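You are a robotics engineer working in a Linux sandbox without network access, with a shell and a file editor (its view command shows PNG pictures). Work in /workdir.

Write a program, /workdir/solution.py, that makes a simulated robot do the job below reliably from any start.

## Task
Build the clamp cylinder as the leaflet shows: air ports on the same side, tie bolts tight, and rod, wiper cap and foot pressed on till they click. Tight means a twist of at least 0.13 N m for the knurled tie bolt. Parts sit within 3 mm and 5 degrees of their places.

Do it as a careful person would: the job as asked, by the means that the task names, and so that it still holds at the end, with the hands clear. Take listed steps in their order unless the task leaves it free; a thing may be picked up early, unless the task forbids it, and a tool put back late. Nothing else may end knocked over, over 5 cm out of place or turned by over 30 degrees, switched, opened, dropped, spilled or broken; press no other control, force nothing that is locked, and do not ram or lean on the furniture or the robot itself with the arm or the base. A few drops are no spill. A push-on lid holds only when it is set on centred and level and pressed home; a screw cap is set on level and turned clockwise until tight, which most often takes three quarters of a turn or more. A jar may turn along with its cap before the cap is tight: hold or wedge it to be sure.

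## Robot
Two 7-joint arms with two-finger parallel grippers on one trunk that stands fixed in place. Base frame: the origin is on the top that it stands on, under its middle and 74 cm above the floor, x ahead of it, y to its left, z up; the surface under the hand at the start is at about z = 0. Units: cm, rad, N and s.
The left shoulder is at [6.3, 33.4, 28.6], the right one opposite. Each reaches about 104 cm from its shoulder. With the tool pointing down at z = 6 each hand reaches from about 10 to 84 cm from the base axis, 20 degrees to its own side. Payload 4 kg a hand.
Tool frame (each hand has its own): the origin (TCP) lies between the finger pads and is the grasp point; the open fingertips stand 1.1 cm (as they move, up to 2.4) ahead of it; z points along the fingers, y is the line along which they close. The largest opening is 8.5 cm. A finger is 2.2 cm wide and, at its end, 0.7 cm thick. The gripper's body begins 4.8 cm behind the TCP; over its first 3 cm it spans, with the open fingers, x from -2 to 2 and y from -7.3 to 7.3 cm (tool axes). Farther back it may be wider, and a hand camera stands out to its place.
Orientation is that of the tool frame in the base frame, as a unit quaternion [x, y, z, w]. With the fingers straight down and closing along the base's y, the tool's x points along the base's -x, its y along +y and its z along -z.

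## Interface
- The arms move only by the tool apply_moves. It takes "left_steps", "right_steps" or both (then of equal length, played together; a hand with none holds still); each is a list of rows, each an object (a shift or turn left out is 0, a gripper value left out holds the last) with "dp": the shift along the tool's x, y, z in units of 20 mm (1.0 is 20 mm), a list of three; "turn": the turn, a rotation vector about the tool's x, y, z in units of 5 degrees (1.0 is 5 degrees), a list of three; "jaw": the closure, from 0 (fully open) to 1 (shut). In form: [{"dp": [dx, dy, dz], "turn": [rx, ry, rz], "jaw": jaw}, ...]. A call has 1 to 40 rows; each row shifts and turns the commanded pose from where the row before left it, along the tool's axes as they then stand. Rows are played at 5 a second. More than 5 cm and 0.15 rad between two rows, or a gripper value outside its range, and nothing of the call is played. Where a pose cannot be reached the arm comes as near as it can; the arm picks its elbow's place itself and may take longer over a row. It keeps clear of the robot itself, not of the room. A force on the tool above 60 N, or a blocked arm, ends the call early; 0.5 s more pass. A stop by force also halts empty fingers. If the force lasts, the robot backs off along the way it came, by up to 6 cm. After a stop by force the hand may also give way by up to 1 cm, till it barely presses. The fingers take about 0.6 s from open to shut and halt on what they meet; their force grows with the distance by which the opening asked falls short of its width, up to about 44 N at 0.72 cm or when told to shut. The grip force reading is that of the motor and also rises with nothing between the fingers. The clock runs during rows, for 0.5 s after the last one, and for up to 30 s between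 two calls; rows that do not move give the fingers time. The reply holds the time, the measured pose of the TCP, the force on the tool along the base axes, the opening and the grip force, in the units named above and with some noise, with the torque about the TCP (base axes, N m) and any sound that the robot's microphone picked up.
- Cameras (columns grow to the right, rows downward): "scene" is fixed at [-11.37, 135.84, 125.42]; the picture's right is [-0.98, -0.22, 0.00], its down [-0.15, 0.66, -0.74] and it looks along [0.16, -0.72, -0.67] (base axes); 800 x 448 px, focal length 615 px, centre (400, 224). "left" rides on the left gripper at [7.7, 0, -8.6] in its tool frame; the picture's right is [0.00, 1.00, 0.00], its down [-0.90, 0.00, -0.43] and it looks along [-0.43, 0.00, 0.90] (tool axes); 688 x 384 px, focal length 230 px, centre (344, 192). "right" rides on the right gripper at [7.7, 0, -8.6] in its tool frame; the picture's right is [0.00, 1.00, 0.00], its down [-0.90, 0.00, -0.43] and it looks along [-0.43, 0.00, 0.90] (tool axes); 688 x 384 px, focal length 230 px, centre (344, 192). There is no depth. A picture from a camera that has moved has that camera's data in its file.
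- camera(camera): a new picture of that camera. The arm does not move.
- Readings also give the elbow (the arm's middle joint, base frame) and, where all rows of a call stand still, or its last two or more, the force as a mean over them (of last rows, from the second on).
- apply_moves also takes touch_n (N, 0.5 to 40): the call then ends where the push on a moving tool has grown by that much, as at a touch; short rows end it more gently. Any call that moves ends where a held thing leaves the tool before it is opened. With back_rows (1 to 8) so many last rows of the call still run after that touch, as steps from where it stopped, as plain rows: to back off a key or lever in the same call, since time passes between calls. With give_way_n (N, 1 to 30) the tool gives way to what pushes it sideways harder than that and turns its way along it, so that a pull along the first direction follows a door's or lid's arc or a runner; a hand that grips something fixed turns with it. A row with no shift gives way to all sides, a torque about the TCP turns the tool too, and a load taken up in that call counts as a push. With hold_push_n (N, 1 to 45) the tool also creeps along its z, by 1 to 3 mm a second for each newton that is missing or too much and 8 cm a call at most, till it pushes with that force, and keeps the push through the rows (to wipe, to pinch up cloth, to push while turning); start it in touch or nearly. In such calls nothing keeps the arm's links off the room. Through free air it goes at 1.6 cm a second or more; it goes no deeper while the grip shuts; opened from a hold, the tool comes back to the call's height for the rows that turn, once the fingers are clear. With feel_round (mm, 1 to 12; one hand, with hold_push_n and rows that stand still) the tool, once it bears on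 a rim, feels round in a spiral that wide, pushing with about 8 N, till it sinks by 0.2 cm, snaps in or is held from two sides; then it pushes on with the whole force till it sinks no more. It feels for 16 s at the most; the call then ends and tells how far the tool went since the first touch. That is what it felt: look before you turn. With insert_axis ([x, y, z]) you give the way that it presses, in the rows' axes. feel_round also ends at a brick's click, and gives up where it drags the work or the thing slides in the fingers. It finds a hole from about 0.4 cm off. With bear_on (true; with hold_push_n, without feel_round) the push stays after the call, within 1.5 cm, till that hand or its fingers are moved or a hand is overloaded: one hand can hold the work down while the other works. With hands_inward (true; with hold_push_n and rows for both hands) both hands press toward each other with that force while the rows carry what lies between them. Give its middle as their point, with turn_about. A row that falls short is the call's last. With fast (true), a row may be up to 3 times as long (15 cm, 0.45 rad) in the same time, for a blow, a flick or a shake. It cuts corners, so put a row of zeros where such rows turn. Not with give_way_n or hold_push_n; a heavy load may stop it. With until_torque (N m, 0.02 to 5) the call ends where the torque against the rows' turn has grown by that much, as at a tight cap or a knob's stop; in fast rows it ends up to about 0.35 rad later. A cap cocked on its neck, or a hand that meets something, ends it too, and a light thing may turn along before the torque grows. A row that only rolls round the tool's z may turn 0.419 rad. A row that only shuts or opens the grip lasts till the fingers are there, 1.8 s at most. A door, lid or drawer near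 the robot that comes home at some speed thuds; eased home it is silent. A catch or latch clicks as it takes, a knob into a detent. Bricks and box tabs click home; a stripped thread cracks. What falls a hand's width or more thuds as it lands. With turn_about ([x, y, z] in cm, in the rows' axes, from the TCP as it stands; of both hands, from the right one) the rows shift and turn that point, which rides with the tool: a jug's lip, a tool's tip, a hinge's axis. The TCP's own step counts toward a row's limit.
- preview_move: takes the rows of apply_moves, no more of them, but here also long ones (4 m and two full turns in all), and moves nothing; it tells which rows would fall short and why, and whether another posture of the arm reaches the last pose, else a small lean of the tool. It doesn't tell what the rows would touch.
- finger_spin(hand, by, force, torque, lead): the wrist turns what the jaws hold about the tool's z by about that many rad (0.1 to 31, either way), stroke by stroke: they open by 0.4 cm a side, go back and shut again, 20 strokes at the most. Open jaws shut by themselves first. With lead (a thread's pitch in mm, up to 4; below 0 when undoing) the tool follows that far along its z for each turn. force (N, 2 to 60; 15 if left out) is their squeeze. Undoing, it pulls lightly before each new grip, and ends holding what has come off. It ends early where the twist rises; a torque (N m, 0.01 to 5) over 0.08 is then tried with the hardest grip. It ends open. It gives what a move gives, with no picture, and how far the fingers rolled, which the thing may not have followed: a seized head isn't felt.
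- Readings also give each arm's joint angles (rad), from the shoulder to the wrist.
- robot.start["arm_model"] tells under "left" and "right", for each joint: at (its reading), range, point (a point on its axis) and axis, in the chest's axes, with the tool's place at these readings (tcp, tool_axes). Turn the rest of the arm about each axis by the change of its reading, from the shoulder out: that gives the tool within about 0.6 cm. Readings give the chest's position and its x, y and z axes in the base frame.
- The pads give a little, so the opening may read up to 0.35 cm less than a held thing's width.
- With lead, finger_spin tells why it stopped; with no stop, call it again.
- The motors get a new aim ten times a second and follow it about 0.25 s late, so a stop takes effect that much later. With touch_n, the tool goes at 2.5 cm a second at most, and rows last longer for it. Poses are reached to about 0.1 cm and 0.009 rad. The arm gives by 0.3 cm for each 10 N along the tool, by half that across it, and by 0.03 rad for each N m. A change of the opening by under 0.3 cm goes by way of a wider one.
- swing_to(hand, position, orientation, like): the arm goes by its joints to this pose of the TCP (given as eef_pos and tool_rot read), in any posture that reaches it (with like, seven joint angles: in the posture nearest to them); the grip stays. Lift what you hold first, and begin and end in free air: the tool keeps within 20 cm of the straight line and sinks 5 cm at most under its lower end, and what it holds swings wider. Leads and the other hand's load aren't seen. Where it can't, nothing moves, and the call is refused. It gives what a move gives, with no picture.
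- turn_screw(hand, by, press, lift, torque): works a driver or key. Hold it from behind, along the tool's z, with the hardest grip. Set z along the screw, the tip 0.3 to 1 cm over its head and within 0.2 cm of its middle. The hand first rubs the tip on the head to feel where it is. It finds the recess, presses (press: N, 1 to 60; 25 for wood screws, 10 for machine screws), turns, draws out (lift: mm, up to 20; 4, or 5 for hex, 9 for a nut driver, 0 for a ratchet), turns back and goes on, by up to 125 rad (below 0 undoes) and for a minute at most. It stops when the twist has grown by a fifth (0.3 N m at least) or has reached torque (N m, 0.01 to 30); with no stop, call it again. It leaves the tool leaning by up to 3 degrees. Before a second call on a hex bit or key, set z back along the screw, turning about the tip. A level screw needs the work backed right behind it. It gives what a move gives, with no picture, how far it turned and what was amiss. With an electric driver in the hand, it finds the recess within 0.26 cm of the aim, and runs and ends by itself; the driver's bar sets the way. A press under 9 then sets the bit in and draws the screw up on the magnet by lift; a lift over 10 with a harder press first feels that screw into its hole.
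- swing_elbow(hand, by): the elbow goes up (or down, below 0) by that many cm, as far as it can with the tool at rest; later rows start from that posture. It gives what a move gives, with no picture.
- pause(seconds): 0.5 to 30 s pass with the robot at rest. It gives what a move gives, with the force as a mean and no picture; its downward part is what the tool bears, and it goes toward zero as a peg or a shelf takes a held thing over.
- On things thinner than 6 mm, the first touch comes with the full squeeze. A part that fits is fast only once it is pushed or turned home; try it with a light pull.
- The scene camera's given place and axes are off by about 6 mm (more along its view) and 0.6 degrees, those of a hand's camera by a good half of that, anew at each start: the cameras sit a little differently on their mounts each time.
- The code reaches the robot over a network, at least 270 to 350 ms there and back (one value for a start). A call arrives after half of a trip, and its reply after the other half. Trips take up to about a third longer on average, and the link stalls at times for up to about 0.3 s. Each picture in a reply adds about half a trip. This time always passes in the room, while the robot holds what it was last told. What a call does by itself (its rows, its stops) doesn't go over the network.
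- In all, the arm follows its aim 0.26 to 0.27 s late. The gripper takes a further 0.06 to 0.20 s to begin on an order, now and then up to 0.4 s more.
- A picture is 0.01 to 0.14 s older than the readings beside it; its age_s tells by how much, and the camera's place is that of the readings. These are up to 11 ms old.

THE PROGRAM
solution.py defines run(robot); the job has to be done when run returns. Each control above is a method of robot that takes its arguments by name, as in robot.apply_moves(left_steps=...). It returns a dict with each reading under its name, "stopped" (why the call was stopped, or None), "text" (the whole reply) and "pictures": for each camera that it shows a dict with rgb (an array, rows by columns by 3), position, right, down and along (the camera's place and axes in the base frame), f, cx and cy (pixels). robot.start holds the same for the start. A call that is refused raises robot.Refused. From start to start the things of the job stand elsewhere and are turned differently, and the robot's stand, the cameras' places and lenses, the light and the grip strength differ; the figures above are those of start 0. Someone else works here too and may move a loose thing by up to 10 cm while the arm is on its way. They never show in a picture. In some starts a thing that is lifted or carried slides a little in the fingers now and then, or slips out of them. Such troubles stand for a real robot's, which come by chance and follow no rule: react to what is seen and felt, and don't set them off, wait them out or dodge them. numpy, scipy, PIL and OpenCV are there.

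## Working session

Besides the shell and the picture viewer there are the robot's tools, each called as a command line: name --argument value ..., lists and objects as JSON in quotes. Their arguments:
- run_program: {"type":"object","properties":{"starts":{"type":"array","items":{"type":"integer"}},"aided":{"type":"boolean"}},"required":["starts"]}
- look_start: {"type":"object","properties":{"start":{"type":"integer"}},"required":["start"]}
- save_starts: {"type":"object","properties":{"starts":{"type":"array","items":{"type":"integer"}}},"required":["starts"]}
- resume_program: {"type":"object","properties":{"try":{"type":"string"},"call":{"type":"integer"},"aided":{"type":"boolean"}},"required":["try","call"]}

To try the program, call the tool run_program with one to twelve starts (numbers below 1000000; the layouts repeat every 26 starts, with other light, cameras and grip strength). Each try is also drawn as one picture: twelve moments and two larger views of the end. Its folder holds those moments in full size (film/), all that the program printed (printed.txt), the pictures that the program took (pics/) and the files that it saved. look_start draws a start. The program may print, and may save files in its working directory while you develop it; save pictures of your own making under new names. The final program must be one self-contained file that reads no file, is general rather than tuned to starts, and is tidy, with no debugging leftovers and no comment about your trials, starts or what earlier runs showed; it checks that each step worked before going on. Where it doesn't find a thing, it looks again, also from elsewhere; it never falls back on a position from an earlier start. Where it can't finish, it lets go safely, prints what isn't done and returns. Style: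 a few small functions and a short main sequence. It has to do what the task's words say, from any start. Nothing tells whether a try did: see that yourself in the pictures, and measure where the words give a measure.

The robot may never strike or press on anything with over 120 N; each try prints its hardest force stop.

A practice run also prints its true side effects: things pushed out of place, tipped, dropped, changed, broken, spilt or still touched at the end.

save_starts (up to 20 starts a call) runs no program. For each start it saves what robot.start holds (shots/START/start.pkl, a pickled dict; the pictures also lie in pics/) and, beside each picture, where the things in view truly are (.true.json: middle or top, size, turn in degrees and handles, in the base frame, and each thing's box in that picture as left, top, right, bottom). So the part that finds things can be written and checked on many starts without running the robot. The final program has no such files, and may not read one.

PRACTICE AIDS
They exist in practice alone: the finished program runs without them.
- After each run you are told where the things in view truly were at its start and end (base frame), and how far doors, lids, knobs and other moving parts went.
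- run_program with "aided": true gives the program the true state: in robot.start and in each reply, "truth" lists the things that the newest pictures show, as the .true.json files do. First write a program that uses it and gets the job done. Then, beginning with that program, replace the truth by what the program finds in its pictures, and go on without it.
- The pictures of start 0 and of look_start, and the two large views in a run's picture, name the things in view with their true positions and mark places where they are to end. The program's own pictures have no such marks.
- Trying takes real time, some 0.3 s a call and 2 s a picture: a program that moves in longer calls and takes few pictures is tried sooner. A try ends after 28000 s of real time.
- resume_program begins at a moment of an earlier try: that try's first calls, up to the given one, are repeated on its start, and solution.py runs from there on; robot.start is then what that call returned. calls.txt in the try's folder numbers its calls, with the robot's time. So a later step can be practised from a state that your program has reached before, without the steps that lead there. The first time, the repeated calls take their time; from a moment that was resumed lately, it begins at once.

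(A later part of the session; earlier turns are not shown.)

```bash
cd /workdir && sed -n 1,270p src/f_steps.py
```

```text
# ---------------------------------------------------------------- handling parts

@dataclass(frozen=True)
class Step:
    """One step of the leaflet. Heights are those of the part's bottom over the bench."""
    kind: Kind
    gates: tuple            # where it has to enter something on its way down
    seat: float
    release: float = None   # where the hand has to let it slide, as the rod would meet the palm
    click: bool = False     # whether it has to be pressed home till it clicks
    corner: float = None    # direction of a bolt's hole, from the air port


ROD_TOP, ROD_SHOULDER = 20.7, 19.3
STROKE = 96
OPEN_ROOM = 1.6
TIGHT = .16


@dataclass
class Pose:
    """A way for a hand to get at something: it hovers, and from there goes straight to its goal."""
    arm: Arm
    yaw: float
    tilt: float
    goal: np.ndarray = field(compare=False)
    hover: np.ndarray = field(compare=False)
    cost: float = field(compare=False)
    opening: float = None   # for a grip that is only good for dragging

    def resembles(self, other):
        turn = abs(self.tilt - other.tilt) + abs(wrap(self.yaw - other.yaw)) / 5
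        return self.arm is other.arm and turn < 6 and apart(self.goal, other.goal) < 6


def ranked(bench, poses):
    """The poses, cheapest first; those like one that has failed cost more."""
    return sorted(poses, key=lambda pose: pose.cost + 15 * sum(map(pose.resembles, bench.failed)))


def best_possible(bench, poses):
    """The best of these poses that the robot can get to, with the other hand out of its way."""
    refused = []
    for pose in ranked(bench, poses):
        if pose.cost < np.inf and len(refused) < 25 and not any(map(pose.resembles, refused)):
            bench.make_way(pose.arm)
            way = bench.route(pose.arm, pose.hover, pose.yaw, pose.tilt)
            if pose.arm.can_follow(way + line(way[-1], (pose.goal, way[-1][1]))):
                return pose
            refused.append(pose)
    for arm in {pose.arm: None for pose in refused}:
        bench.make_way(arm)
        arm.unwind()
    raise Setback('a place is out of reach')


def go_to(bench, poses):
    """Brings a hand to hover for the best of these poses, and gives that pose."""
    pose = best_possible(bench, poses)
    try:
        bench.travel(pose.arm, pose.hover, pose.yaw, pose.tilt)
    except Setback:
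        bench.failed.append(pose)
        raise
    return pose


def axis_of(bench, step):
    return bench.centre + (0 if step.corner is None else HOLE_PITCH * np.sqrt(2) * heading(bench.port + step.corner))


def grip_pose(part, yaw, tilt):
    """Where the TCP stands to grip a part; leaning fingers take it with their lower corners."""
    point, side = part.pos + part.kind.tips * UP, 0
    if tilt:
        point, side = at_height(part.pos - .3 * heading(yaw), max(part.kind.tips - .3, .1)), FINGER_WIDTH / 2
    return point - pointing(yaw, tilt).apply([side, 0, finger_length(part.kind.width)])


def awkwardness(arm, posts, gap, pos, yaw, tilt=0, sweep=0):
    """The cost of a pose of the hand, which may then turn by sweep either way; infinite where it can't be had."""
    winding, rot = abs(arm.winding(pos, yaw)) + sweep, pointing(yaw, tilt)
    if winding > WRIST_RANGE or not arm.reaches(pos, rot):
        return np.inf
    out, across = apart(pos, arm.shoulder), apart(pos, arm.shoulder * [1, -1, 1])
    strain = (winding / WRIST_RANGE) ** 2 + out / 30 + 2 * max(out - 60, 0) + max(20 - across, 0)
    strain += max(20 - arm.leeway(pos, arm.shoulder + arm.wrist(pos, rot)), 0) / 4
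    return crowding(posts, gap, pos, rot) + strain + 12 * max(.1 - arm.wrist_bend(pos, rot), 0)


def fitting_yaw(bench, arm, step, turn=None):
    """The best yaw for the hand that fits a part, and its cost. turn is the hand's yaw less the part's port."""
    kind, axis = step.kind, axis_of(bench, step)
    yaws, sweep = np.arange(0, 360, 90 if any(part.kind is BOLT for part in bench.fitted) else 15), 0
    if step.corner is not None:
        yaws, sweep = step.corner + np.array([0, 180]), STROKE / 2
    elif kind is FRONT_CAP:
        yaws = np.array([turn])
    lift, posts = kind.tips + finger_length(kind.width), bench.obstacles(but=arm.part)
    posts = posts[np.linalg.norm(posts[:, :2] - bench.centre[:2], axis=1) > 4.5]
    if not arm.reaches(at_height(axis, max(step.gates[0], ROD_TOP * (sweep > 0)) + HEAD_ROOM + lift), pointing(0)):
        return 0, np.inf
    pos = at_height(axis, (step.release or step.seat) + lift)
    costs = {yaw: awkwardness(arm, posts, kind.width + 1.1, pos, yaw, 0, sweep) + abs(wrap(yaw - arm.yaw)) / 400
             for yaw in bench.port + yaws}
    return min(costs.items(), key=lambda item: item[1])


def grips(bench, part, step):
    """The ways to grip a standing part for a step."""
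    kind, posts = part.kind, bench.obstacles(but=part)
    for arm in bench.arms:
        fitting = None if kind is FRONT_CAP else fitting_yaw(bench, arm, step)[1]
        for yaw in range(0, 360, 10):
            upright = fitting or fitting_yaw(bench, arm, step, yaw - part.port)[1]
            for tilt in (0, 10, 18, 25, 31, 37) if kind.racked is None else (0,):
                goal = grip_pose(part, yaw, tilt)
                hover = goal - pointing(yaw, tilt).apply([0, 0, kind.height - kind.tips + kind.radius + 3])
                cost = awkwardness(arm, posts, kind.width + OPEN_ROOM, goal, yaw, tilt) + (8 + tilt / 5 if tilt else upright)
                effort = min(abs(wrap(yaw - arm.yaw)), 10) / 30 + min(apart(arm.pos, part.pos), 20) / 40
                yield Pose(arm, yaw, tilt, goal, hover, cost + effort)


def approach(bench, part, step):
    """Brings a hand over a standing part, following it if it is not where it was; gives the hand's pose."""
    room, part.unsure = bench.room_for(part.kind, but=part), True
    near, far = (2.5, 14) if part.kind.racked is None else (1.2, 1.2)
    for _ in range(5):
        pose, expected = go_to(bench, grips(bench, part, step)), part.pos
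        if not locate(pose.arm.look(), part, room, near):
            bench.travel(pose.arm, at_height(part.pos, part.top + 24), pose.yaw, pose.tilt)
            if not locate(pose.arm.look(), part, room, far):
                break
            if apart(part.pos, expected) < near:
                bench.failed.append(pose)
        elif apart(part.pos, expected) < 1.2 and (
                part.kind is not FRONT_CAP or pose in ranked(bench, grips(bench, part, step))[:6]):
            return pose
    raise bench.doubt(part, 'is not where it was seen')


def lean_of(part, yaw):
    """The tilt at which a tool with this yaw points down the part's axis."""
    return np.degrees(np.arctan2(-part.axis @ heading(yaw), part.axis[2]))


def close_on(bench, part, pose, width):
    """Takes the hand from where it hovers to its goal, and shuts it on a part of this width."""
    arm, hover = pose.arm, pose.arm.pos
    if arm.move(pose.goal + .15 * UP, .5, gap=width + OPEN_ROOM, touch_n=6):
        arm.settle(pose.goal)
        arm.set_gap(0)
    if abs(arm.gap - width) > .45:
        bench.failed.append(pose)
        arm.set_gap(width + OPEN_ROOM)
        arm.move(hover)
        raise Setback(f'the {part.kind.name} was missed by the fingers')
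    arm.part, arm.width, arm.slant = part, width, pose.tilt - lean_of(part, pose.yaw)
    arm.hold = arm.rot.inv().apply(part.pos - arm.pos) * [1, 0, 1]
    part.port -= arm.yaw


def pick_up(bench, part, step):
    """Grips a standing part and lifts it; gives the arm that holds it."""
    pose = approach(bench, part, step)
    arm, hover, pose.goal = pose.arm, pose.arm.pos, grip_pose(part, pose.yaw, pose.tilt)
    close_on(bench, part, pose, part.kind.width)
    if part.kind.racked is not None:
        bench.holes.append(Part(part.kind, part.pos))
    arm.move(hover if pose.tilt else arm.pos + 6 * UP, 2)
    return arm


def release(arm):
    """Lets go of the held part where it is, and draws the hand back."""
    part, load = arm.part, arm.load(arm.pos, arm.rot)
    part.pos, part.axis, part.port = load.pos, load.axis, part.port + arm.yaw
    arm.let_go()
    arm.move(arm.pos - arm.aim.apply([0, 0, 6]))


def put_down(bench, arm, lean=0):
    """Sets the held part down on a free spot of the bench, upright or leaning by so much."""
    part, tilt, poses = arm.part, np.clip(arm.slant + lean, *TILTS), []
    posts = bench.obstacles(but=part)
    covered = np.vstack([posts, cell_posts(~bench.bare, 0)])
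    load = arm.load(0, pointing(0, tilt))
    height = -load.rims[..., 2].min()
    for radius, azimuth, turn in product(range(29, 48, 3), range(-70, 71, 5), range(-80, 81, 40)):
        goal, yaw = at_height(arm.shoulder + radius * heading(azimuth), height), azimuth + 180 + turn
        room = level_room(goal + about('z', yaw).apply(load.spheres[:, :3]), covered).min() - part.kind.radius
        cost = sum(awkwardness(arm, posts, arm.width + 1.1, goal, yaw, t) for t in {tilt, np.clip(lean, *TILTS)})
        cost += max(7 - room, 0) ** 2 + max(28 - arm.leeway(goal), 0) / 2 + apart(goal, part.pos) / 30
        poses.append(Pose(arm, yaw, tilt, goal, goal + 2 * UP, cost))
    arm.lower(go_to(bench, poses).goal + arm.aim.apply(arm.hold) - .6 * UP, .25, 4)
    release(arm)


def put_back(bench, arm):
    """Sticks the held part into a free hole of the rack that one of its kind came from."""
    part, poses = arm.part, []
    posts = bench.obstacles(but=part)
    for hole, yaw in product(bench.holes, range(0, 360, 15)):
        if hole.kind is part.kind and all(other is part or apart(other.pos, hole.pos) > 1.5 for other in bench.loose):
            goal = hole.pos - pointing(yaw, arm.slant).apply(arm.hold)
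            cost = awkwardness(arm, posts, arm.width + 1.1, goal, yaw, arm.slant)
            poses.append(Pose(arm, yaw, arm.slant, goal, goal + (RACK_TOP + HEAD_ROOM - part.kind.rest) * UP, cost))
    hole = go_to(bench, poses).goal + arm.aim.apply(arm.hold)
    arm.lower(feel_in(arm, hole, RACK_TOP, .6, .5) - .3 * UP, .3, 5)
    release(arm)


# ---------------------------------------------------------------- parts that have fallen

def look_round(bench, point, distance):
    """Pictures of a point from three sides."""
    views, posts = [], bench.obstacles()
    for _ in range(3):
        poses = []
        for arm, turn, tilt, side in product(bench.arms, range(90, 271, 30), (0, 25), (-.5, .5)):
            rot = pointing(yaw := bearing(point - arm.shoulder) + turn, tilt)
            ray = rot.apply(unit([-.2, side, 1]))
            pos = point - distance * ray - rot.apply(arm.mount[3:])
            cost = awkwardness(arm, posts, arm.gap, pos, yaw, tilt) + max(arm.rise(pos, rot) - 80, 0)
            cost += min(apart(arm.pos, pos), 30) / 10 + abs(wrap(yaw - arm.yaw)) / 90
            cost += sum(np.exp(8 * unit(point - view.eye) @ ray - 5) for view in views)
            poses.append(Pose(arm, yaw, tilt, pos, pos, cost))
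        views.append(go_to(bench, poses).arm.look())
    return views


def stands(part):
    """Whether a part stands as it does when it waits for its turn."""
    kind = part.kind
    sway = np.linalg.norm(part.axis - UP) * max(kind.radius, kind.height / 2)
    return sway < .5 and abs(part.at(kind.belly[1])[2] - kind.rest - kind.belly[1]) < .5


def inspect(bench, part):
    """Finds out where and how a part lies, from afar and then from near; tells whether it stands."""
    kind, views, point = part.kind, [], at_height(part.pos, part.kind.height / 3)
    for distance, span in ((42, 25), (22 + kind.height, 4)):
        views += look_round(bench, point, distance)
        room = spread_out(bench.inside, 1) & cells_near(part.at(kind.belly[1]), span)
        found = find_pose(bench.clues(views, kind), kind, room, replace(part))
        if not found:
            raise bench.doubt(part, 'is not to be seen')
        part.pos, part.axis, point = found.pos, found.axis, found.at(kind.height / 2)
    return stands(part)


def next_lean(kind, slant):
    """The least lean at which a part held at this slant can be let go; None if there is none."""
    if kind.height > 12 and abs(slant) < -TILTS[0]:
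        return 0
    leans = [0] + [60, -60] * (kind.height < 6) + [90, -90]
    return next((lean for lean in leans if TILTS[0] <= slant + lean <= TILTS[1]), None)


def put_away(bench, arm):
    """Leaves the held part as nearly upright as the grip allows, if it can be in its hole in the rack."""
    lean = next_lean(arm.part.kind, arm.slant)
    if arm.part.kind.racked is not None and not lean:
        with suppress(Setback):
            put_back(bench, arm)
        lean = 90 if arm.slant < -12 else -90
    if arm.part:
        put_down(bench, arm, lean)
```

```bash
cd /workdir && sed -n 270,520p src/f_steps.py; cat src/g_main.py
```

```text
def rescue_grips(bench, part):
    """The ways to grip a fallen part by its belly."""
    kind, posts = part.kind, bench.obstacles(but=part)
    (width, station), ground = kind.belly, part.rims[..., 2].min()
    tip = finger_length(width)
    for arm, yaw, tilt in product(bench.arms, bearing(part.axis) + np.arange(0, 360, 15), range(-60, 36, 5)):
        rot, slant = pointing(yaw, tilt), tilt - lean_of(part, yaw)
        lean = next_lean(kind, slant)
        if lean is not None and abs(part.axis @ heading(yaw + 90)) < .06:
            goal = part.at(station) - rot.apply([0, 0, tip - .9])
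            corner = goal + rot.apply([np.sign(tilt) * FINGER_WIDTH / 2, 0, tip])
            goal = goal + max(ground + .15 - corner[2], 0) * UP
            cost = awkwardness(arm, posts, width + OPEN_ROOM, goal, yaw, tilt) + (tilt ** 2 + slant ** 2) / 2000
            yield Pose(arm, yaw, tilt, goal, goal - rot.apply([0, 0, width / 2 + 4]), cost + abs(lean) / 5)


def drag_grips(bench, part, cost):
    """The ways to get hold of a fallen part just anyhow."""
    posts, own, middle = bench.obstacles(but=part), np.array(part.posts), part.at(part.kind.height / 2)
    goal = at_height(middle, max(middle[2] - 1.2, .15) + finger_length(0))
    for arm, yaw in product(bench.arms, range(0, 360, 15)):
        along, across, _ = np.abs(about('z', -yaw).apply(own[:, :3] - middle)).T
        opening = 2 * (across + own[:, 2])[along < own[:, 2] + FINGER_WIDTH / 2].max() + OPEN_ROOM
        if opening < GAPS[-1]:
            yield Pose(arm, yaw, 0, goal, goal + 6 * UP, cost + awkwardness(arm, posts, opening, goal, yaw), opening)


def drag(bench, part, pose):
    """Drags a part that lies too near to something toward where there is most room."""
    arm, belly, posts = pose.arm, part.at(part.kind.belly[1]), bench.obstacles(but=part)
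    shifts = np.array([length * heading(angle) for length in (2.5, 4, 5.5) for angle in range(0, 360, 20)])
    shift = shifts[(level_room(belly + shifts, posts).min(1) + level_room(belly + shifts / 2, posts).min(1)).argmax()]
    if arm.move(pose.goal, .5, gap=pose.opening, touch_n=6):
        arm.set_gap(0)
        arm.move(arm.pos + shift + .4 * UP, .5, touch_n=10)
        arm.set_gap(pose.opening)
        part.pos = part.pos + shift
    arm.move(arm.pos + 6 * UP)


def stand_up(bench, part):
    """Looks at a part that may have fallen, and turns it over till it stands as it should."""
    kind = part.kind
    for attempt in range(6):
        if inspect(bench, part):
            return
        pose = go_to(bench, [*rescue_grips(bench, part), *drag_grips(bench, part, 35 + 20 * attempt)])
        if pose.opening:
            drag(bench, part, pose)
        else:
            close_on(bench, part, pose, kind.belly[0])
            pose.arm.move(pose.arm.pos + 5 * (part.axis if part.axis[2] > .7 else UP), 1)
            put_away(bench, pose.arm)
    raise Setback(f'the {kind.name} could not be stood up')


def search(bench, kind):
    """The part of this kind to take next; if none is known, looks over the whole bench from ever other places."""
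    shifts = [-5, 5, 0]
    while not (parts := [part for part in bench.loose if part.kind is kind]):
        if not shifts:
            raise Failure(f'the {kind.name} was not found')
        views = bench.survey(shifts.pop())
        if kind in bench.missing() and kind is not FRONT_CAP:
            found = find_pose(bench.clues(views, kind), kind, spread_out(bench.inside, 1))
            bench.loose += [found] if found else []
    return min(parts, key=lambda part: (not part.unsure, apart(part.pos, bench.centre)))


# ---------------------------------------------------------------- fitting parts

def take(bench, step):
    """Takes up a part for a step in an upright grip; gives the arm that holds it."""
    for kind in bench.missing():
        if kind.height > 2 * RACK_TOP:
            search(bench, kind)
    part = search(bench, step.kind)
    if part.unsure and part.kind is not FRONT_CAP:
        stand_up(bench, part)
    for _ in range(3):
        arm = pick_up(bench, part, step)
        if abs(arm.tilt) < 3:
            return arm
        put_down(bench, arm)
    raise Setback(f'no upright grip on the {step.kind.name}')


def feel_in(arm, axis, z, depth, span):
    """Lowers the held part through a gate at height z by light touches, shifting it till it goes in."""
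    steps = np.arange(-span, span + .001, .02)
    shifts = np.stack(np.meshgrid(steps, steps, [0]), -1).reshape(-1, 3)
    chance = 1 / (1 + (shifts ** 2).sum(1) / .1 ** 2)
    if arm.bottom[2] > z + .7:
        arm.lower(at_height(axis, z + .4), .5, 5)
    for _ in range(24):
        aim = axis + shifts[chance.argmax()]
        if arm.lower(at_height(aim, z - depth - .2), .15, 3.5) < z - depth + .15:
            return aim
        for tried in aim, arm.bottom:
            chance *= 1 - .6 * np.exp(-np.linalg.norm((axis + shifts - tried)[:, :2], axis=1) ** 2 / (2 * .07 ** 2))
        arm.move(arm.pos + .35 * UP)
    raise Setback(f'the {arm.part.kind.name} would not go in')


def thread_on(arm, axis, step):
    """Lowers the held part through its gates to its seat, or to where the hand has to let it slide."""
    end, aim = step.release or step.seat, axis
    for gate in step.gates:
        aim = feel_in(arm, axis, gate, min(.5, gate - end), .3)
    if arm.lower(at_height(aim, end - (0 if step.release else .3)), .3, 5) > end + .3:
        feel_in(arm, aim, arm.bottom[2], arm.bottom[2] - end - .15, .15)


def insert(bench, arm, step):
    """Carries the held part to the fixture and leaves it in its place. Once in its first gate it may slide there."""
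    part, axis = arm.part, axis_of(bench, step)
    yaw = fitting_yaw(bench, arm, step, -part.port)[0]
    bench.travel(arm, at_height(axis, step.gates[0] + HEAD_ROOM) - pointing(yaw).apply(arm.hold), yaw)
    arm.hold[2] -= height_error(arm.look(), Part(part.kind, arm.bottom, part.port + arm.yaw), -1.4, .3)
    try:
        thread_on(arm, axis, step)
    except Setback:
        if arm.part or arm.bottom[2] > step.gates[0] - .3:
            raise
    if step.corner is not None:
        arm.part = part
        start_thread(bench, arm, step)
    bench.loose.remove(part)
    bench.fitted.append(Part(part.kind, at_height(axis, step.seat), bench.port))
    arm.let_go()


def press(arm, part, force):
    """Presses on the top of a fitted part with the fingertips."""
    inner, outer = part.kind.tubes[-1][:2]
    gap = max(inner + outer - .7, 1.9) if inner else 0
    top = at_height(part.pos, part.top + finger_length(gap))
    arm.move(at_height(top, max(arm.pos[2], top[2] + 1.6)))
    arm.set_gap(gap)
    arm.move(at_height(top, max(top[2] - 1.5, (ROD_TOP - 4.3) * (part.top > 7.5))), .2, touch_n=force)
    arm.move(arm.pos + 1.2 * UP)


def press_home(arm, part):
    for force in (18, 28, 38):
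        press(arm, part, force)
        if arm.clicked:
            return
    raise Setback(f'the {part.kind.name} did not click')


def look_at_work(bench, arm):
    arm.move(at_height(arm.pos, max(part.top for part in bench.fitted) + 6))
    return arm.look()


def check_seat(bench, arm, step):
    """Looks whether the part that was let go lies on its seat, and helps it down if it does not."""
    part = bench.fitted[-1]
    for _ in range(3):
        if not height_error(look_at_work(bench, arm), part, -.2, (step.release or step.seat) - step.seat + 1.5):
            return
        press(arm, part, 10)
    raise Setback(f'the {part.kind.name} does not lie on its seat')


def square_cap(bench, arm):
    """Turns the front cap till its port and its holes stand over those of the rear cap."""
    cap = bench.fitted[-1]
    for _ in range(4):
        seen = Part(FRONT_CAP, cap.pos)
        pin_down(look_at_work(bench, arm), seen)
        error = wrap(bench.port - seen.port)
        if abs(error) < 1.2:
            return
        if arm.move(grip_pose(cap, arm.yaw, 0), .5, gap=FRONT_CAP.width + 1.1, touch_n=6):
            arm.set_gap(0)
            arm.aim = pointing(arm.yaw + np.clip(error, -45, 45))
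            arm.move(arm.pos)
            arm.set_gap(FRONT_CAP.width + 1.1)
    raise Setback('the air ports are not in line')


# ---------------------------------------------------------------- the tie bolts

def strokes(bench, arm, step, count):
    """Runs a bolt down with the fingers, stroke by stroke."""
    pos = at_height(axis_of(bench, step), 16.4 + finger_length(BOLT.width))
    turn = [{'turn': [0, 0, STROKE / 20]}] * 4
    back = [{'turn': [0, 0, -STROKE / 20]}] * 4
    for _ in range(count // 3):
        arm.move(pos, gap=2.5)
        arm.play(([{'jaw': jaw(BOLT.width - .4)}] + turn + [{'jaw': jaw(2.5)}] + back) * 3)


def start_thread(bench, arm, step):
    """Gives the held bolt its first turns, and tries with a light pull whether the thread has taken."""
    arm.set_gap(2.5)
    arm.aim = pointing(round((arm.yaw - bench.port) / 45) * 45 + bench.port + STROKE / 2)
    strokes(bench, arm, step, 9)
    arm.set_gap(0)
    if arm.move(arm.pos + UP, .15, touch_n=5):
        raise Setback('a tie bolt has not taken')


def twist(arm, pos, yaw, angle, torque):
    """One stroke with the hardest grip; tells whether the twist has reached the torque."""
    arm.aim = pointing(yaw + angle / 2)
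    arm.move(pos)
    arm.set_gap(0)
    reached = not arm.play([{'turn': [0, 0, 1]}] * round(angle / 5), until_torque=torque)
    arm.set_gap(2.5)
    arm.aim = pointing(arm.yaw)
    return reached


def tighten(bench, step):
    """Turns a bolt till the twist is enough; gives the arm, the place and the yaw of the grip."""
    arm = min(bench.arms, key=lambda arm: fitting_yaw(bench, arm, step)[1] + min(apart(arm.pos, bench.centre), 20) / 10)
    yaw, pos = fitting_yaw(bench, arm, step)[0], at_height(axis_of(bench, step), 16.3 + finger_length(BOLT.width))
    bench.make_way(arm)
    arm.set_gap(2.8)
    bench.travel(arm, pos + 2 * UP, yaw)
    if not arm.move(pos, .5, touch_n=6):
        raise Setback('the fingers met something at a tie bolt')
    if not any(twist(arm, pos, yaw, STROKE, TIGHT) for _ in range(10)):
        raise Setback('a tie bolt does not get tight')
    return arm, pos, yaw


def tighten_hard(bench, step):
    """Tightens a bolt, and adds a margin as far as the fingers can."""
    twist(*tighten(bench, step), 40, 1.5 * TIGHT)


# ---------------------------------------------------------------- the job

INSIDE = (Step(BUFFER, (3.0,), 2.6),
          Step(PISTON, (3.6,), 2.0),
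          Step(SEAL, (6.8,), 4.4),
          Step(GUIDE_RING, (6.8,), 5.2),
          Step(PLATE, (6.8,), 6.0),
          Step(ROD, (6.8,), 5.5, click=True),
          Step(BUFFER, (ROD_TOP, ROD_SHOULDER), 7.3, release=14.3),
          Step(BARREL, (ROD_TOP, 6.8), 2.6, release=5.9),
          Step(FRONT_CAP, (ROD_TOP, ROD_SHOULDER, 12.6), 12.2),
          Step(BUSH, (ROD_TOP, ROD_SHOULDER, 16.1), 13.7))
BOLTS = tuple(Step(BOLT, (14.4, 2.6), 2.4, corner=corner) for corner in (225, 315, 45, 135))
OUTSIDE = (Step(WIPER, (ROD_TOP, ROD_SHOULDER, 16.9), 15.4, release=16.0, click=True),
           Step(BOOT, (ROD_TOP, ROD_SHOULDER), 17.3),
           Step(FOOT, (ROD_TOP,), 19.5, click=True))


def recover(bench):
    """Frees the hands after a setback: what they hold goes back into the rack or on the bench."""
    for arm in bench.arms:
        arm.aim = arm.rot
        with suppress(Setback):
            put_away(bench, arm) if arm.part else arm.set_gap(arm.gap + 1)


def persist(bench, action, *arguments):
    """Tries an action again after a setback."""
    for tries_left in range(5, -1, -1):
        try:
            return action(bench, *arguments)
        except Setback as setback:
            print(setback)
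            recover(bench)
            if not tries_left or any(arm.part for arm in bench.arms):
                raise


def place(bench, step):
    arm = take(bench, step)
    arm.clicked = False
    insert(bench, arm, step)
    return arm


def fit(bench, step):
    """One step of the leaflet, with its check."""
    bench.failed.clear()
    arm = persist(bench, place, step)
    if step.click:
        press_home(arm, bench.fitted[-1])
    elif step.kind is BOLT:
        strokes(bench, arm, step, 12)
    elif step.kind is FRONT_CAP:
        square_cap(bench, arm)
    else:
        check_seat(bench, arm, step)


def tighten_bolts(bench):
    """Tightens the tie bolts crosswise, in three rounds."""
    for action in (tighten, tighten, tighten_hard):
        for step in BOLTS[::2] + BOLTS[1::2]:
            persist(bench, action, step)


def run(robot):
    bench, steps = Bench(robot), INSIDE + BOLTS + OUTSIDE
    undone = ['fit the ' + step.kind.name for step in steps]
    undone.insert(len(INSIDE + BOLTS), 'tighten the tie bolts')
    try:
        persist(bench, Bench.survey)
        for step in steps:
            fit(bench, step)
            undone.pop(0)
            if step is BOLTS[-1]:
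                tighten_bolts(bench)
                undone.pop(0)
        print('done')
    except Failure as failure:
        print(f'stopped, as {failure}; not done:', ', '.join(dict.fromkeys(undone)))
    for arm in bench.arms:
        with suppress(Setback):
            bench.park(arm)
```

```bash
cd /workdir && cat src/c_view.py
```

```text
# ---------------------------------------------------------------- pictures

# Colours relative to the mat: the range of log(red/green), of log(blue/green) and of log(brightness).
COLOURS = {
    'mat': ((-.06, .07), (-.04, .04), (-1.0, .5)),
    'yellow': ((.24, .5), (-1.3, -.42), (-.5, .6)),
    'blue': ((-.55, -.1), (.4, .85), (-.5, .4)),
    'red': ((.75, 1.6), (-.1, .3), (-.9, .4)),
    'metal': ((.18, .29), (.07, .18), (.1, 1.3)),
    'steel': ((.17, .32), (-.02, .18), (-.5, 1.3)),
    'black': ((.15, .28), (.06, .18), (-1.6, -.28)),
    'bronze': ((.24, .38), (-.3, -.07), (-.35, .8)),
    'glare': ((.12, .3), (-.2, .04), (.5, 1.3)),
    'olive': ((.18, .38), (-.28, -.08), (-1.6, .5)),
    'wood': ((.37, .52), (-.28, -.07), (-.4, .4)),
}
COLOUR_SLACK = np.array([.05, .05, .12], np.float32)
FINGER_ROW = 228
CELL = .4
GRID = np.stack(np.meshgrid(np.arange(-14, 80, CELL), np.arange(-90, 90, CELL), indexing='ij'), -1)


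class View:
    """A picture from a hand camera, with the pose of the hand."""

    def __init__(self, arm, picture):
        self.arm, self.pos, self.axes = arm, arm.pos, arm.rot.as_matrix()
        self.focal, self.centre = picture['f'], np.array([picture['cx'], picture['cy']]) - .5
        self.rgb = rgb = np.asarray(picture['rgb'], np.float32)
        green = (rgb[..., 1] > 1.1 * rgb[..., 0]) & (rgb[..., 1] > 1.05 * rgb[..., 2]) & (rgb[..., 1] > 40)
        log = np.log(rgb + 8) - np.log(np.median(rgb[green] if green.any() else rgb[0], 0) + 8)
        self.tint = np.dstack([log[..., 0] - log[..., 1], log[..., 2] - log[..., 1], log.mean(2)])
        self.masks = {}

    @property
    def eye(self):
        return self.pos + self.axes @ self.arm.mount[3:]

    @property
    def look(self):
        return self.axes @ cv2.Rodrigues(self.arm.mount[:3])[0][:, 2]

    def project(self, points, mount=None):
        mount = self.arm.mount if mount is None else mount
        local = (points - self.pos - self.axes @ mount[3:]) @ (self.axes @ cv2.Rodrigues(mount[:3])[0])
        return local[..., :2] / np.maximum(local[..., 2:], .1) * self.focal + self.centre

    def mask(self, colours):
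        """How well each pixel has one of the named colours, from 0 to 1."""
        for name in set(colours.split()) - set(self.masks):
            low, high = np.array(COLOURS[name], np.float32).T
            excess = (self.tint - np.clip(self.tint, low, high)) / COLOUR_SLACK
            self.masks[name] = np.exp(-.5 * (excess ** 2).sum(2))
        return np.max([self.masks[name] for name in colours.split()], 0)

    def plan(self, colours, z):
        """The colour mask as seen from above at height z, on the grid of the bench."""
        pixels = self.project(np.dstack([GRID, np.full(GRID.shape[:2], z)]))
        return sample(self.mask(colours)[:FINGER_ROW], pixels)


def cells_near(point, radius):
    return np.linalg.norm(GRID - point[:2], axis=2) < radius


def sample(image, pixels):
    return cv2.remap(image, np.clip(pixels, -9, 9999).astype(np.float32), None, cv2.INTER_LINEAR)


def likeness(view, marks):
    """For each place on the bench, how well the picture shows these rings of colour round it."""
    steps = np.arange(-16, 17) * CELL
    radius = np.hypot(steps, steps[:, None])
    score = 1.0
    for colours, z, inner, outer, share in marks:
        ring = ((radius >= inner) & (radius <= outer)).astype(np.float32)
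        score = score * np.clip(cv2.filter2D(view.plan(colours, z), -1, ring / ring.sum(), borderType=0) / share, 0, 1.1)
    return score


def peaks(score, least):
    """The local maxima of a score over the bench, as (score, place), best first."""
    score = ndimage.gaussian_filter(score, 1)
    cells = np.argwhere((score == ndimage.maximum_filter(score, 7)) & (score > least))
    return sorted(((score[i, j], GRID[i, j]) for i, j in cells), key=lambda peak: -peak[0])


# ---------------------------------------------------------------- edge fitting
# An outline is an array (n, 2, 3): points on edges, each with a second point a little farther along its edge.

def circle(radius, z, centre=(0, 0)):
    count = int(np.clip(radius * 24, 14, 48))
    turn = np.linspace(0, 2 * np.pi, count, endpoint=False)[:, None] + [0, .01]
    return np.stack([centre[0] + radius * np.cos(turn), centre[1] + radius * np.sin(turn), 0 * turn + z], -1)


def rectangle(half_x, half_y, z):
    run = np.linspace(-.85, .85, 14)[:, None] + [0, .001]
    one = np.ones_like(run)
    sides = [(one, run), (-one, run), (run, one), (run, -one)]
    return np.vstack([np.stack([x * half_x, y * half_y, one * z], -1) for x, y in sides])


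def corner_circles(radius, z, half_x, half_y):
    return np.vstack([circle(radius, z, (x, y)) for x in (-half_x, half_x) for y in (-half_y, half_y)])


def unhidden(outline, tubes, eye):
    """The part of an outline that is not hidden from the eye by tubes (inner, outer, bottom, top)."""
    ray = eye - outline[:, 0]
    ray /= np.linalg.norm(ray, axis=1, keepdims=True)
    path = outline[:, :1] + ray[:, None] * np.geomspace(.1, 16, 60)[:, None]
    r, z = np.hypot(path[..., 0], path[..., 1]), path[..., 2]
    hidden = np.any([(r >= inner) & (r < outer) & (z > bottom) & (z < top) for inner, outer, bottom, top in tubes], (0, 2))
    return outline[~hidden]


def normals(pixels):
    along = pixels[..., 1, :] - pixels[..., 0, :]
    return along[..., ::-1] * [-1, 1] / np.linalg.norm(along, axis=-1, keepdims=True)


def contrast(view, points, across):
    """The step in colour across an edge at these pixels, from 0 to 1."""
    step = sample(view.rgb, points + .7 * across) - sample(view.rgb, points - .7 * across)
    step = np.linalg.norm(step, axis=-1)
    inside = (points > 1).all(-1) & (points < np.array(view.rgb.shape[1::-1]) - 2).all(-1)
    return inside * step / (step + 35)


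def match(view, outlines):
    """For each of several outlines (m, n, 2, 3), how well it lies on the edges of the picture."""
    pixels = view.project(outlines)
    return contrast(view, pixels[:, :, 0], normals(pixels)).mean(1)


def snap(view, pixels, reach):
    """For each point of a projected outline, the best edge near it: its place, normal and weight."""
    across, steps = normals(pixels), np.arange(-reach, reach + .01, .2)
    strength = contrast(view, pixels[:, :1] + across[:, None] * steps[:, None], across[:, None])
    strength = ndimage.gaussian_filter1d(strength, 1.5, mode='nearest')
    best = (strength * (1 - .25 * (steps / reach) ** 2)).argmax(1)
    weight = strength[np.arange(len(best)), best] * (best > 0) * (best < len(steps) - 1)
    return pixels[:, 0] + across * steps[best, None], across, weight


def fit_edges(views, draw, guess, spread, reaches=(2.5, 1.6, 1.6)):
    """The parameters, about spread from the guess, for which the outlines that draw projects lie on edges."""
    offset = np.zeros(len(guess))
    for reach in reaches:
        edges = [snap(view, pixels, reach) for view, pixels in zip(views, draw(guess + offset * spread))]
        place, across, weight = (np.concatenate(column) for column in zip(*edges))

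        def misfit(trial):
            return ((np.vstack(draw(guess + trial * spread))[:, 0] - place) * across).sum(1)

        start = misfit(offset)
        slope = np.stack([(misfit(offset + step) - start) * 100 for step in np.eye(len(guess)) / 100], 1)
        change, scale = 0 * offset, reach
        for _ in range(8):
            trust = slope.T * weight ** 2 / (1 + ((start + slope @ change) / scale) ** 2)
            change = -np.linalg.solve(trust @ slope + .5 * np.eye(len(guess)), trust @ start + .5 * offset)
            scale = max(scale / 2, reach / 5)
        offset += change
    return guess + offset * spread


def placed(outline, rot, pos):
    return outline @ rot.as_matrix().T + pos


def seek(view, outline, span, step=.08):
    """The level shift, up to span, that best puts an outline on the edges of the picture."""
    steps = np.arange(-span, span + .001, step)
    shifts = np.stack(np.meshgrid(steps, steps, [0]), -1).reshape(-1, 3)
    return shifts[match(view, outline + shifts[:, None, None]).argmax()]


# ---------------------------------------------------------------- finding parts

FIXTURE_OUTLINE = np.vstack([rectangle(3.5, 3.5, 2.6), rectangle(6, 6.6, .7), corner_circles(.565, .92, 5.1, 5.7)])
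CAP_OUTLINE = np.vstack([rectangle(3.5, 3.5, 2.2), corner_circles(.42, 2.2, HOLE_PITCH, HOLE_PITCH)])


def agreed(views, marks):
    """The likeness on which the best two views agree, unless another view shows mat in place of the first ring."""
    scores = np.sort([likeness(view, marks) for view in views], 0)
    denial = np.max([likeness(view, [('mat', *marks[0][1:4], 1)]) for view in views], 0)
    return np.sqrt(scores[-1] * scores[-2]) * np.clip(2.4 - 3.5 * denial, 0, 1)


def square_pose(view, outline, pos, span):
    """The place and turn, near pos, at which an outline with corners best lies on the picture's edges."""
    poses = [(pos + seek(view, placed(outline, about('z', yaw), pos), span, span / 5), yaw) for yaw in range(0, 180, 3)]
    return poses[match(view, np.array([placed(outline, about('z', yaw), pos) for pos, yaw in poses])).argmax()]


def port_side(views, pos, yaw):
    """Of the four sides of an end cap, the one with the air port: a brass nipple with a blue collar."""
    def shows(colours, radius, side):
        points = pos + 1.6 * UP + radius * heading(side) + np.linspace(-.3, .3, 5)[:, None] * heading(side + 90)
        return sum(sample(view.mask(colours), view.project(points[None])).mean() for view in views)

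    return max(yaw + np.arange(0, 360, 90), key=lambda side: shows('blue', 4.85, side) * (shows('yellow', 4.2, side) + .2))


def outline_of(part, eye):
    """The edges of a part that can be seen from the eye, about its own bottom."""
    if part.kind is FRONT_CAP:
        return placed(CAP_OUTLINE, about('z', part.port), 0)
    edges = [circle(radius, z) for inner, outer, bottom, top in part.kind.tubes
             for radius, z in ((outer, top), (outer, bottom), (inner, top)) if radius and z + part.pos[2] > part.kind.sunk]
    return unhidden(np.vstack(edges), part.kind.tubes, eye - part.pos)


def refine(view, part, span):
    """Moves a part's place, by up to span, to where the picture shows its edges."""
    outline = outline_of(part, view.eye)
    start = part.pos + seek(view, outline + part.pos, span)

    def shape(x):
        return placed(outline, about('z', x[2]), [x[0], x[1], start[2]])

    spread = np.array([.2, .2, 3 if part.kind is FRONT_CAP else .01])
    x = fit_edges([view], lambda x: [view.project(shape(x))], np.r_[start[:2], 0], spread)
    part.pos, part.port = at_height(x, start[2]), part.port + x[2]


def pin_down(view, part):
    """Works out the exact place of a part that is roughly known, and for the front cap its turn."""
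    if part.kind is FRONT_CAP:
        part.pos, yaw = square_pose(view, CAP_OUTLINE, part.pos, .6)
        part.port = port_side([view], part.pos, yaw)
    refine(view, part, .64)


def locate(view, part, room, span):
    """Finds a part in a picture, in the given cells within span of where it was, and tells whether it is there."""
    near = np.clip(1 - (np.linalg.norm(GRID - part.pos[:2], axis=2) / span / 2) ** 2, 0, 1)
    sightings = peaks(likeness(view, part.kind.marks_at_rest) * room * near, .42)
    sightings = [place for _, place in sightings if apart(place, part.pos) < span]
    if sightings:
        part.pos, part.axis = at_height(sightings[0], part.kind.rest), UP
        pin_down(view, part)
    return bool(sightings)


def height_error(view, part, low, high):
    """How much higher a part's top is than thought, between low and high; 0 unless the picture clearly shows it."""
    outline, shifts = outline_of(part, view.eye), np.arange(low, high, .05)
    top = outline[outline[:, 0, 2] > outline[:, 0, 2].max() - .01] + part.pos
    scores = match(view, top + shifts[:, None, None, None] * UP)
    return shifts[scores.argmax()] if scores.max() > 1.2 * scores[np.abs(shifts) < .22].max() else 0


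def calibrate(views, centre, yaw):
    """Fits the fixture's place and turn, and with them the cameras' places on the hands."""
    arms = list({view.arm: None for view in views})

    def draw(x):
        outline = placed(FIXTURE_OUTLINE, about('z', x[2]), at_height(x, 0))
        return [view.project(outline, x[3:].reshape(-1, 6)[arms.index(view.arm)]) for view in views]

    guess = np.r_[centre[:2], yaw, np.ravel([arm.mount for arm in arms])]
    spread = np.array([1, 1, 3] + [.01, .01, .01, .4, .4, .6] * len(arms))
    x = fit_edges(views, draw, guess, spread, (8, 6, 5, 4, 3, 2, 1.6, 1.6))
    for arm, mount in zip(arms, x[3:].reshape(-1, 6)):
        arm.mount = mount
    return at_height(x, 0), x[2]



# ---------------------------------------------------------------- parts in any pose

def silhouette(view, solids):
    """A window of the picture, and which of its pixels are covered by the hulls of these sets of points."""
    pixels, size = view.project(solids), view.rgb.shape[1::-1]
    low = np.clip(pixels.min((0, 1)), 0, np.subtract(size, 1)).astype(int)
    high = np.clip(pixels.max((0, 1)) + 2, low + 1, size).astype(int)
    cover = np.zeros((high - low)[::-1], np.uint8)
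    for solid in np.clip((pixels - low) * 16, -1e5, 1e5).astype(np.int32):
        cv2.fillConvexPoly(cover, cv2.convexHull(solid), 1, shift=4)
    return np.s_[low[1]:high[1], low[0]:high[0]], cover


def covered(view, *things):
    """The pixels that lie on or next to these things, each made of solids."""
    image = np.zeros(view.rgb.shape[:2], np.uint8)
    for window, cover in (silhouette(view, solids) for solids in things):
        image[window] |= cover
    return cv2.dilate(image, np.ones((5, 5)))


def evidence(view, kind, parts, fixture, rack):
    """For each pixel: up to 1 where it has the colours of the kind and nothing else explains them, -1 on the mat."""
    like, wood = view.mask(kind.colours), view.mask('wood')
    size = int(2 * (kind.radius + 1.2) * view.focal / max(view.eye[2] - kind.height, 12)) | 1
    disc = cv2.getStructuringElement(cv2.MORPH_ELLIPSE, (size, size))
    large = cv2.dilate((cv2.filter2D(view.mask('mat wood'), -1, disc / disc.sum()) < .1).astype(np.uint8), disc)
    explained = np.max([covered(view, *(part.rims for part in parts)), covered(view, rack) * wood,
                        (large | covered(view, fixture)) * view.mask('steel black glare')], 0)
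    bare = np.maximum(view.mask('mat'), wood / 3) * ~ndimage.binary_fill_holes(like > .5)
    clues = (like - explained).clip(0) - bare * (1 - like)
    clues[FINGER_ROW:] = 0
    return clues


def support(clues, part):
    """How far the evidence speaks for a part in this pose: as an area, and as a share of it in the second best view."""
    total, shares, rims = 0, [], part.rims
    for view, image in clues.items():
        window, cover = silhouette(view, rims)
        pixels = float((image[window] * cover).sum())
        total += pixels * ((rims.mean((0, 1)) - view.eye) @ view.look / view.focal) ** 2
        shares.append(pixels / max(cover.sum(), 1))
    return total, sorted(shares)[-2]


def posed(kind, belly, axis):
    """A part with its belly at a point, but neither sunk nor afloat. Of a plain tube the upper end is the top."""
    axis = unit(axis) * (-1 if len(kind.tubes) == 1 and axis[2] < 0 else 1)
    part = Part(kind, belly - kind.belly[1] * axis, axis=axis, unsure=True)
    lowest = part.rims[..., 2].min()
    part.pos[2] += (0 if lowest < .4 else min(lowest, RACK_TOP + 1.5)) - lowest
    return part


def polish(clues, part, spread, rounds):
    """Improves a pose by trying ever smaller changes."""
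    random, kind, best = np.random.default_rng(0), part.kind, support(clues, part)[0]
    for scale in np.geomspace(spread, .03, rounds):
        shift, swing = random.normal(0, scale, (2, 3)) * random.permutation([[1], [random.random() < .3]])
        trial = posed(kind, part.at(kind.belly[1]) + shift, part.axis + 2 * swing / max(kind.height, 3))
        if (score := support(clues, trial)[0]) >= best:
            part, best = trial, score
    return part


def contour(kind, eye):
    """The rims and flanks of a part that can be seen from the eye, in the part's own frame."""
    edges = [circle(outer, z) for _, outer, *ends in kind.tubes for z in ends]
    for _, outer, bottom, top in kind.tubes:
        spread = np.degrees(np.arccos(min(outer / np.hypot(*eye[:2]), 1)))
        heights = np.arange(bottom + .15, top, .25)[:, None, None] + [[0], [.01]]
        edges += [outer * heading(bearing(eye) + side) + heights * UP for side in (-spread, spread)]
    return unhidden(np.vstack(edges), [(0, outer - .02, bottom, top) for _, outer, bottom, top in kind.tubes], eye)


def sharpen(views, part):
    """Moves a part in any pose a little, to where the pictures show its edges."""
    kind, rot = part.kind, Rot.align_vectors(part.axis, UP)[0]
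    outlines = [contour(kind, rot.inv().apply(view.eye - part.pos)) - kind.belly[1] * UP for view in views]

    def draw(x):
        return [view.project(placed(outline, rot * Rot.from_rotvec([*x[3:], 0]), x[:3])) for view, outline in zip(views, outlines)]

    x = fit_edges(views, draw, np.r_[part.at(kind.belly[1]), 0, 0], np.array([.4, .4, .6, .12, .12]), (2.5, 2, 1.6, 1.6))
    return posed(kind, x[:3], (rot * Rot.from_rotvec([*x[3:], 0])).apply(UP))


def find_pose(clues, kind, room, *guesses):
    """A part of this kind in whatever pose, with its belly over the given cells; None if the pictures show none."""
    heights = np.arange(.5, kind.height + RACK_TOP + 1, .8)
    places = np.stack([np.dstack([GRID, np.full(GRID.shape[:2], z)]) for z in heights])
    solid = np.array([sum(sample(image, view.project(layer)) for view, image in clues.items()) for layer in places])
    solid = ndimage.gaussian_filter(solid, kind.belly[0] / 4 / np.array([.8, CELL, CELL])) * room
    seeds = (solid == ndimage.maximum_filter(solid, 5)) & (solid > .7)
    seeds = places[seeds][np.argsort(-solid[seeds])[:6]]
    axes, score = np.random.default_rng(0).normal(size=(400, 3)), partial(support, clues)
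    trials = [sorted((posed(kind, seed, axis) for axis in axes), key=score)[-3:] for seed in seeds]
    trials = sorted((polish(clues, part, 1, 150) for best in trials for part in best), key=score)[-3:]
    trials += guesses
    trials += [posed(kind, part.at(kind.height - kind.belly[1]), axis) for part in trials
               for axis in (-part.axis, at_height(-part.axis, 1e-3))]
    if trials:
        part = polish(clues, max((polish(clues, part, .6, 250) for part in trials), key=score), .3, 400)
        return sharpen(list(clues), part) if support(clues, part)[1] > .2 else None
```

```bash
cd /workdir && cp -r src old/src_020 && cat dev/ed.py && cat dev/wrap.py && cat dev/build.py && cat dev/tr.sh && ls runs | tail -30
```

```text
def edit(p,*pairs):
    s=open(p).read()
    for a,b in pairs:
        assert s.count(a)==1,(p,s.count(a),a)
        s=s.replace(a,b)
    open(p,'w').write(s)
def between(p,a,b):
    s=open(p).read(); i=s.index(a); return s[i:s.index(b,i)] if b else s[i:]


# ================================================================ DEV WRAPPER
import pickle, time as _time, traceback, functools
np.set_printoptions(suppress=True, precision=2, linewidth=170)
_T = []; _LOG = []; _G = {}
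def tr(*a):
    _T.append('%7.1f ' % _G['bench'].arms[0].readings['time'] + ' '.join(str(np.round(x, 2)) if isinstance(x, (float, np.ndarray)) else str(x) for x in a))
def _truth(name, xy, z=None):
    T = [t for t in _G.get('truth', []) if t['name'] == name]
    return min(T, key=lambda t: apart(t['centre'], xy) + (0 if z is None else abs(t['foot_top_z'][0] - z))) if T else None
def _show(name, xy, z=None):
    t = _truth(name, xy, z)
    return t and 'TRUE d=%s z=%s yaw=%s tilt=%s' % (np.round(np.array(t['centre'][:2]) - xy[:2], 2), t['foot_top_z'], t['yaw'], t['tilt'])
def hook(owner, name):
    def deco(f):
        old = globals()[name] if owner is None else getattr(owner, name)
        new = lambda *a, **k: f(old, *a, **k)
        globals().__setitem__(name, new) if owner is None else setattr(owner, name, new)
    return deco
@hook(Bench, '__init__')
def _(old, s, robot): _G['bench'] = s; old(s, robot)
@hook(Arm, 'look')
def _(old, s, tag=None):
    import sys
    r = s.robot.camera(camera=s.side); _G['truth'] = r.get('truth', []); p = r['pictures'][s.side]
    tag = tag or sys._getframe(2).f_code.co_name
    _LOG.append(dict(tag=tag, side=s.side, pos=s.pos, quat=s.rot.as_quat(), gap=s.gap, mount=s.mount.copy(), truth=_G['truth'], time=s.readings['time'], kind=_G.get('kind'),
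                     hold=s.hold if s.part else None, port=s.part.port if s.part else None, pic={k: p[k] for k in ('f', 'cx', 'cy')}))
    return View(s, p)
@hook(Arm, 'play')
def _(old, s, rows, **k):
    try: return old(s, rows, **k)
    finally:
        r = s.readings; heard = r.pop('heard', None)
        if heard or (r['stopped'] and not ('touch_n' in k and 'changed by as' in r['stopped'])) or 'until_torque' in k:
            tr('   play', s.side, len(rows), k, s.pos, round(s.yaw, 1), 'gap', s.gap, r[s.side + '_gripper_force'], 'F', r[s.side + '_force'], 'Mz', r[s.side + '_moment'][2], heard or '', (r['stopped'] or '')[:70])
@hook(Arm, 'lower')
def _(old, s, point, step, touch):
    z = old(s, point, step, touch)
    tr('   lower', round(point[2], 2), '->', round(z, 2), 'aim', (point - _G.get('axis', point))[:2], 'at', (s.bottom - _G.get('axis', point))[:2], 'F', s.readings[s.side + '_force'], 'STOP' if s.readings['stopped'] else '')
    return z
@hook(Arm, 'can_follow')
def _(old, s, poses):
    ok = old(s, poses)
    if not ok: tr('   cannot', s.side, poses[-1][0], s.robot.preview_move(**{s.side + '_steps': s.rows(poses[::-(len(poses) // 40 + 1)][::-1])})['text'][27:160].replace('\n', ' '))
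    return ok
@hook(Bench, 'travel')
def _(old, s, arm, pos, yaw, tilt=0):
    try: old(s, arm, pos, yaw, tilt)
    except Setback: tr('   TRAVEL FAILED', arm.side, pos, yaw, tilt, 'at', arm.pos, round(arm.yaw), arm.readings[arm.side + '_joint angles']); raise
    e = np.array(arm.readings[arm.side + '_elbow']) - arm.shoulder; w = arm.pos - arm.rot.apply([0, 0, 31]) - arm.shoulder
    side = np.cross(w / np.hypot(*w[:2]), e)[2]
    if abs(side) > 12 or abs(arm.joints[2]) > 70: tr('   elbow aside', arm.side, round(side), arm.joints[:3].round(), pos)
@hook(Bench, 'take_stock')
def _(old, s, views, *a):
    old(s, views, *a); tr('stock', len(views), 'missing', [k.name for k in s.missing()], 'centre', s.centre, s.port, np.array(s.arms[0].edges))
@hook(None, 'locate')
def _(old, view, part, room, span):
    was = part.pos; ok = old(view, part, room, span)
    tr('  locate', part.kind.name, view.arm.side, round(view.arm.yaw), round(view.arm.tilt), ok, part.pos, 'moved', round(apart(was, part.pos), 1), round(part.port, 1) if part.kind is FRONT_CAP else '', _show(part.kind.name, part.pos))
    return ok
@hook(None, 'pick_up')
def _(old, bench, part, step):
    arm = old(bench, part, step); _G.setdefault('grip', arm.readings[arm.side + '_gripper_force']); tr('  held', arm.side, 'gap', arm.gap, arm.readings[arm.side + '_gripper_force'], 'hold', arm.hold); return arm
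@hook(None, 'close_on')
def _(old, bench, part, pose, width):
    a = pose.arm; sg = a.set_gap; seen = []
    def spy(g): seen.append((a.pos - pose.goal, a.gap, a.readings['stopped'] and a.readings[a.side + '_force'])); sg(g)
    a.set_gap = spy
    try: old(bench, part, pose, width)
    except Setback: tr('  MISS', width, [(np.round(p, 1).tolist(), g, f) for p, g, f in seen]); raise
    finally: del a.set_gap
@hook(Arm, 'raise_elbow')
def _(old, s):
    e, t = s.elbow, s.readings['time']; room = s.leeway(e); old(s); _G['low'] = min(_G.get('low', 99), room)
    if room < 8 or np.linalg.norm(s.elbow - e) > 14: tr('   elbow room', s.side, round(room), 'swung', round(np.linalg.norm(s.elbow - e)), s.joints.round())
@hook(None, 'height_error')
def _(old, view, part, low, high):
    e = old(view, part, low, high)
    tr('  in hand' if low < -1 else '  seat', round(view.arm.yaw), 'z', round(part.pos[2], 2), 'err', round(e, 2), _show(part.kind.name, part.pos, part.pos[2]))
    return e
@hook(None, 'pin_down')
def _(old, view, part):
    old(view, part)
    if part.pos[2] > 10: tr('  cap', round(part.port, 1), _show(part.kind.name, part.pos))
@hook(None, 'fit')
def _(old, bench, step):
    _G.update(kind=step.kind.name, axis=axis_of(bench, step))
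    if SHORT and step.corner not in (None, 225): return
    tr('==', step.kind.name, step.corner or ''); old(bench, step)
@hook(None, 'strokes')
def _(old, bench, arm, step, count):
    if not (SHORT and count == 12): old(bench, arm, step, count)
@hook(None, 'twist')
def _(old, arm, pos, yaw, angle, torque):
    r = old(arm, pos, yaw, angle, torque)
    if r or angle < 90:
        if AIDED: arm.look('tight')
        tr('  twist', torque, r, 'turned', round(wrap(yaw + angle / 2 - arm.yaw)), _show(BOLT.name, pos))
    return r
@hook(None, 'persist')
def _(old, bench, action, *a):
    if action.__name__ in ('tighten', 'tighten_hard'):
        if SHORT: return
        tr('==', action.__name__, a[0].corner)
    return old(bench, action, *a)
@hook(Arm, 'unwind')
def _(old, s):
    old(s); tr('unwound', s.side, s.pos, s.joints.round(), s.readings['stopped'] or '')
_run = run
def print(*a):
    import builtins; builtins.print(*a); tr('PRINT', *a)
def run(robot):
    global AIDED
    AIDED = 'truth' in robot.start
    try: _run(robot)
    except Exception: print(traceback.format_exc()[-600:])
    finally:
        open('trace.txt', 'w').write('\n'.join(_T) + '\n'); b = _G['bench']
        pickle.dump(dict(log=_LOG, centre=b.centre, port=b.port, mounts={a.side: a.mount for a in b.arms}), open('log2.pkl', 'wb'))
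import sys,glob
s=''.join(open(f).read() for f in sorted(glob.glob('/workdir/src/*.py')))
if 'wrap' in sys.argv: s+=open('/workdir/dev/wrap.py').read()+'\nSHORT=%s\n'%('short' in sys.argv)+''.join(open(a).read() for a in sys.argv[1:] if a.endswith('.py'))
open('/workdir/solution.py','w').write(s); compile(s,'solution.py','exec'); print(s.count('\n'),'lines')
#!/bin/sh
grep -v " lower \|cannot\|go look_round\|in hand\|seat\|held\|==\|snap\|unwound\|stock\|  cap " /workdir/runs/$1/trace.txt | grep -v "locate.*True.*moved 0" | grep -v " pose [a-z ]* 3 " | sed 's/array(//; s/  */ /g' | cut -c1-${2:-140}
013_start16
013_start42
014_start16
014_start21
014_start4
014_start9
015_start16
015_start19
015_start21
015_start22
015_start4
015_start9
016_start16
016_start26
016_start27
016_start29
017_start5
017_start6
018_start17
018_start19
018_start21
018_start24
019_start12
019_start15
019_start18
019_start7
020_start10
020_start2
020_start7
020_start8
```

```bash
cd /workdir && for d in runs/01[5-9]_* runs/02*; do if [ -f $d/trace.txt ]; then echo -n "$d "; grep -c . $d/trace.txt; fi; done 2>/dev/null | head -40; head -5 runs/020_start7/trace.txt | cut -c1-250
```

```text
runs/015_start16 235
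runs/015_start19 83
runs/015_start21 231
runs/015_start22 128
runs/015_start4 259
runs/015_start9 230
runs/016_start16 240
runs/016_start26 222
runs/016_start27 237
runs/016_start29 147
runs/017_start5 105
runs/017_start6 107
runs/018_start17 159
runs/018_start19 300
runs/018_start21 112
runs/018_start24 178
runs/019_start12 243
runs/019_start15 172
runs/019_start18 250
runs/019_start7 74
runs/020_start10 53
runs/020_start2 315
runs/020_start7 297
runs/020_start8 194
    9.0 unwound right [ 44.36 -11.37  35.99] [28. 17. -1. 76.  0. 87.  1.] 
   20.7 unwound left [47.63 18.32 36.04] [18. 18. -1. 75.  1. 87.  0.] 
   62.6 stock 12 missing [] centre [30.8  0.   0. ] None [-65.6  64.8  75.6]
  132.9 stock 12 missing ['piston rod'] centre [31.    0.01  0.  ] 180.06 [-64.8  64.8  75.6]
  165.5 stock 14 missing [] centre [31.    0.01  0.  ] 180.06 [-64.8  64.8  75.6]
```

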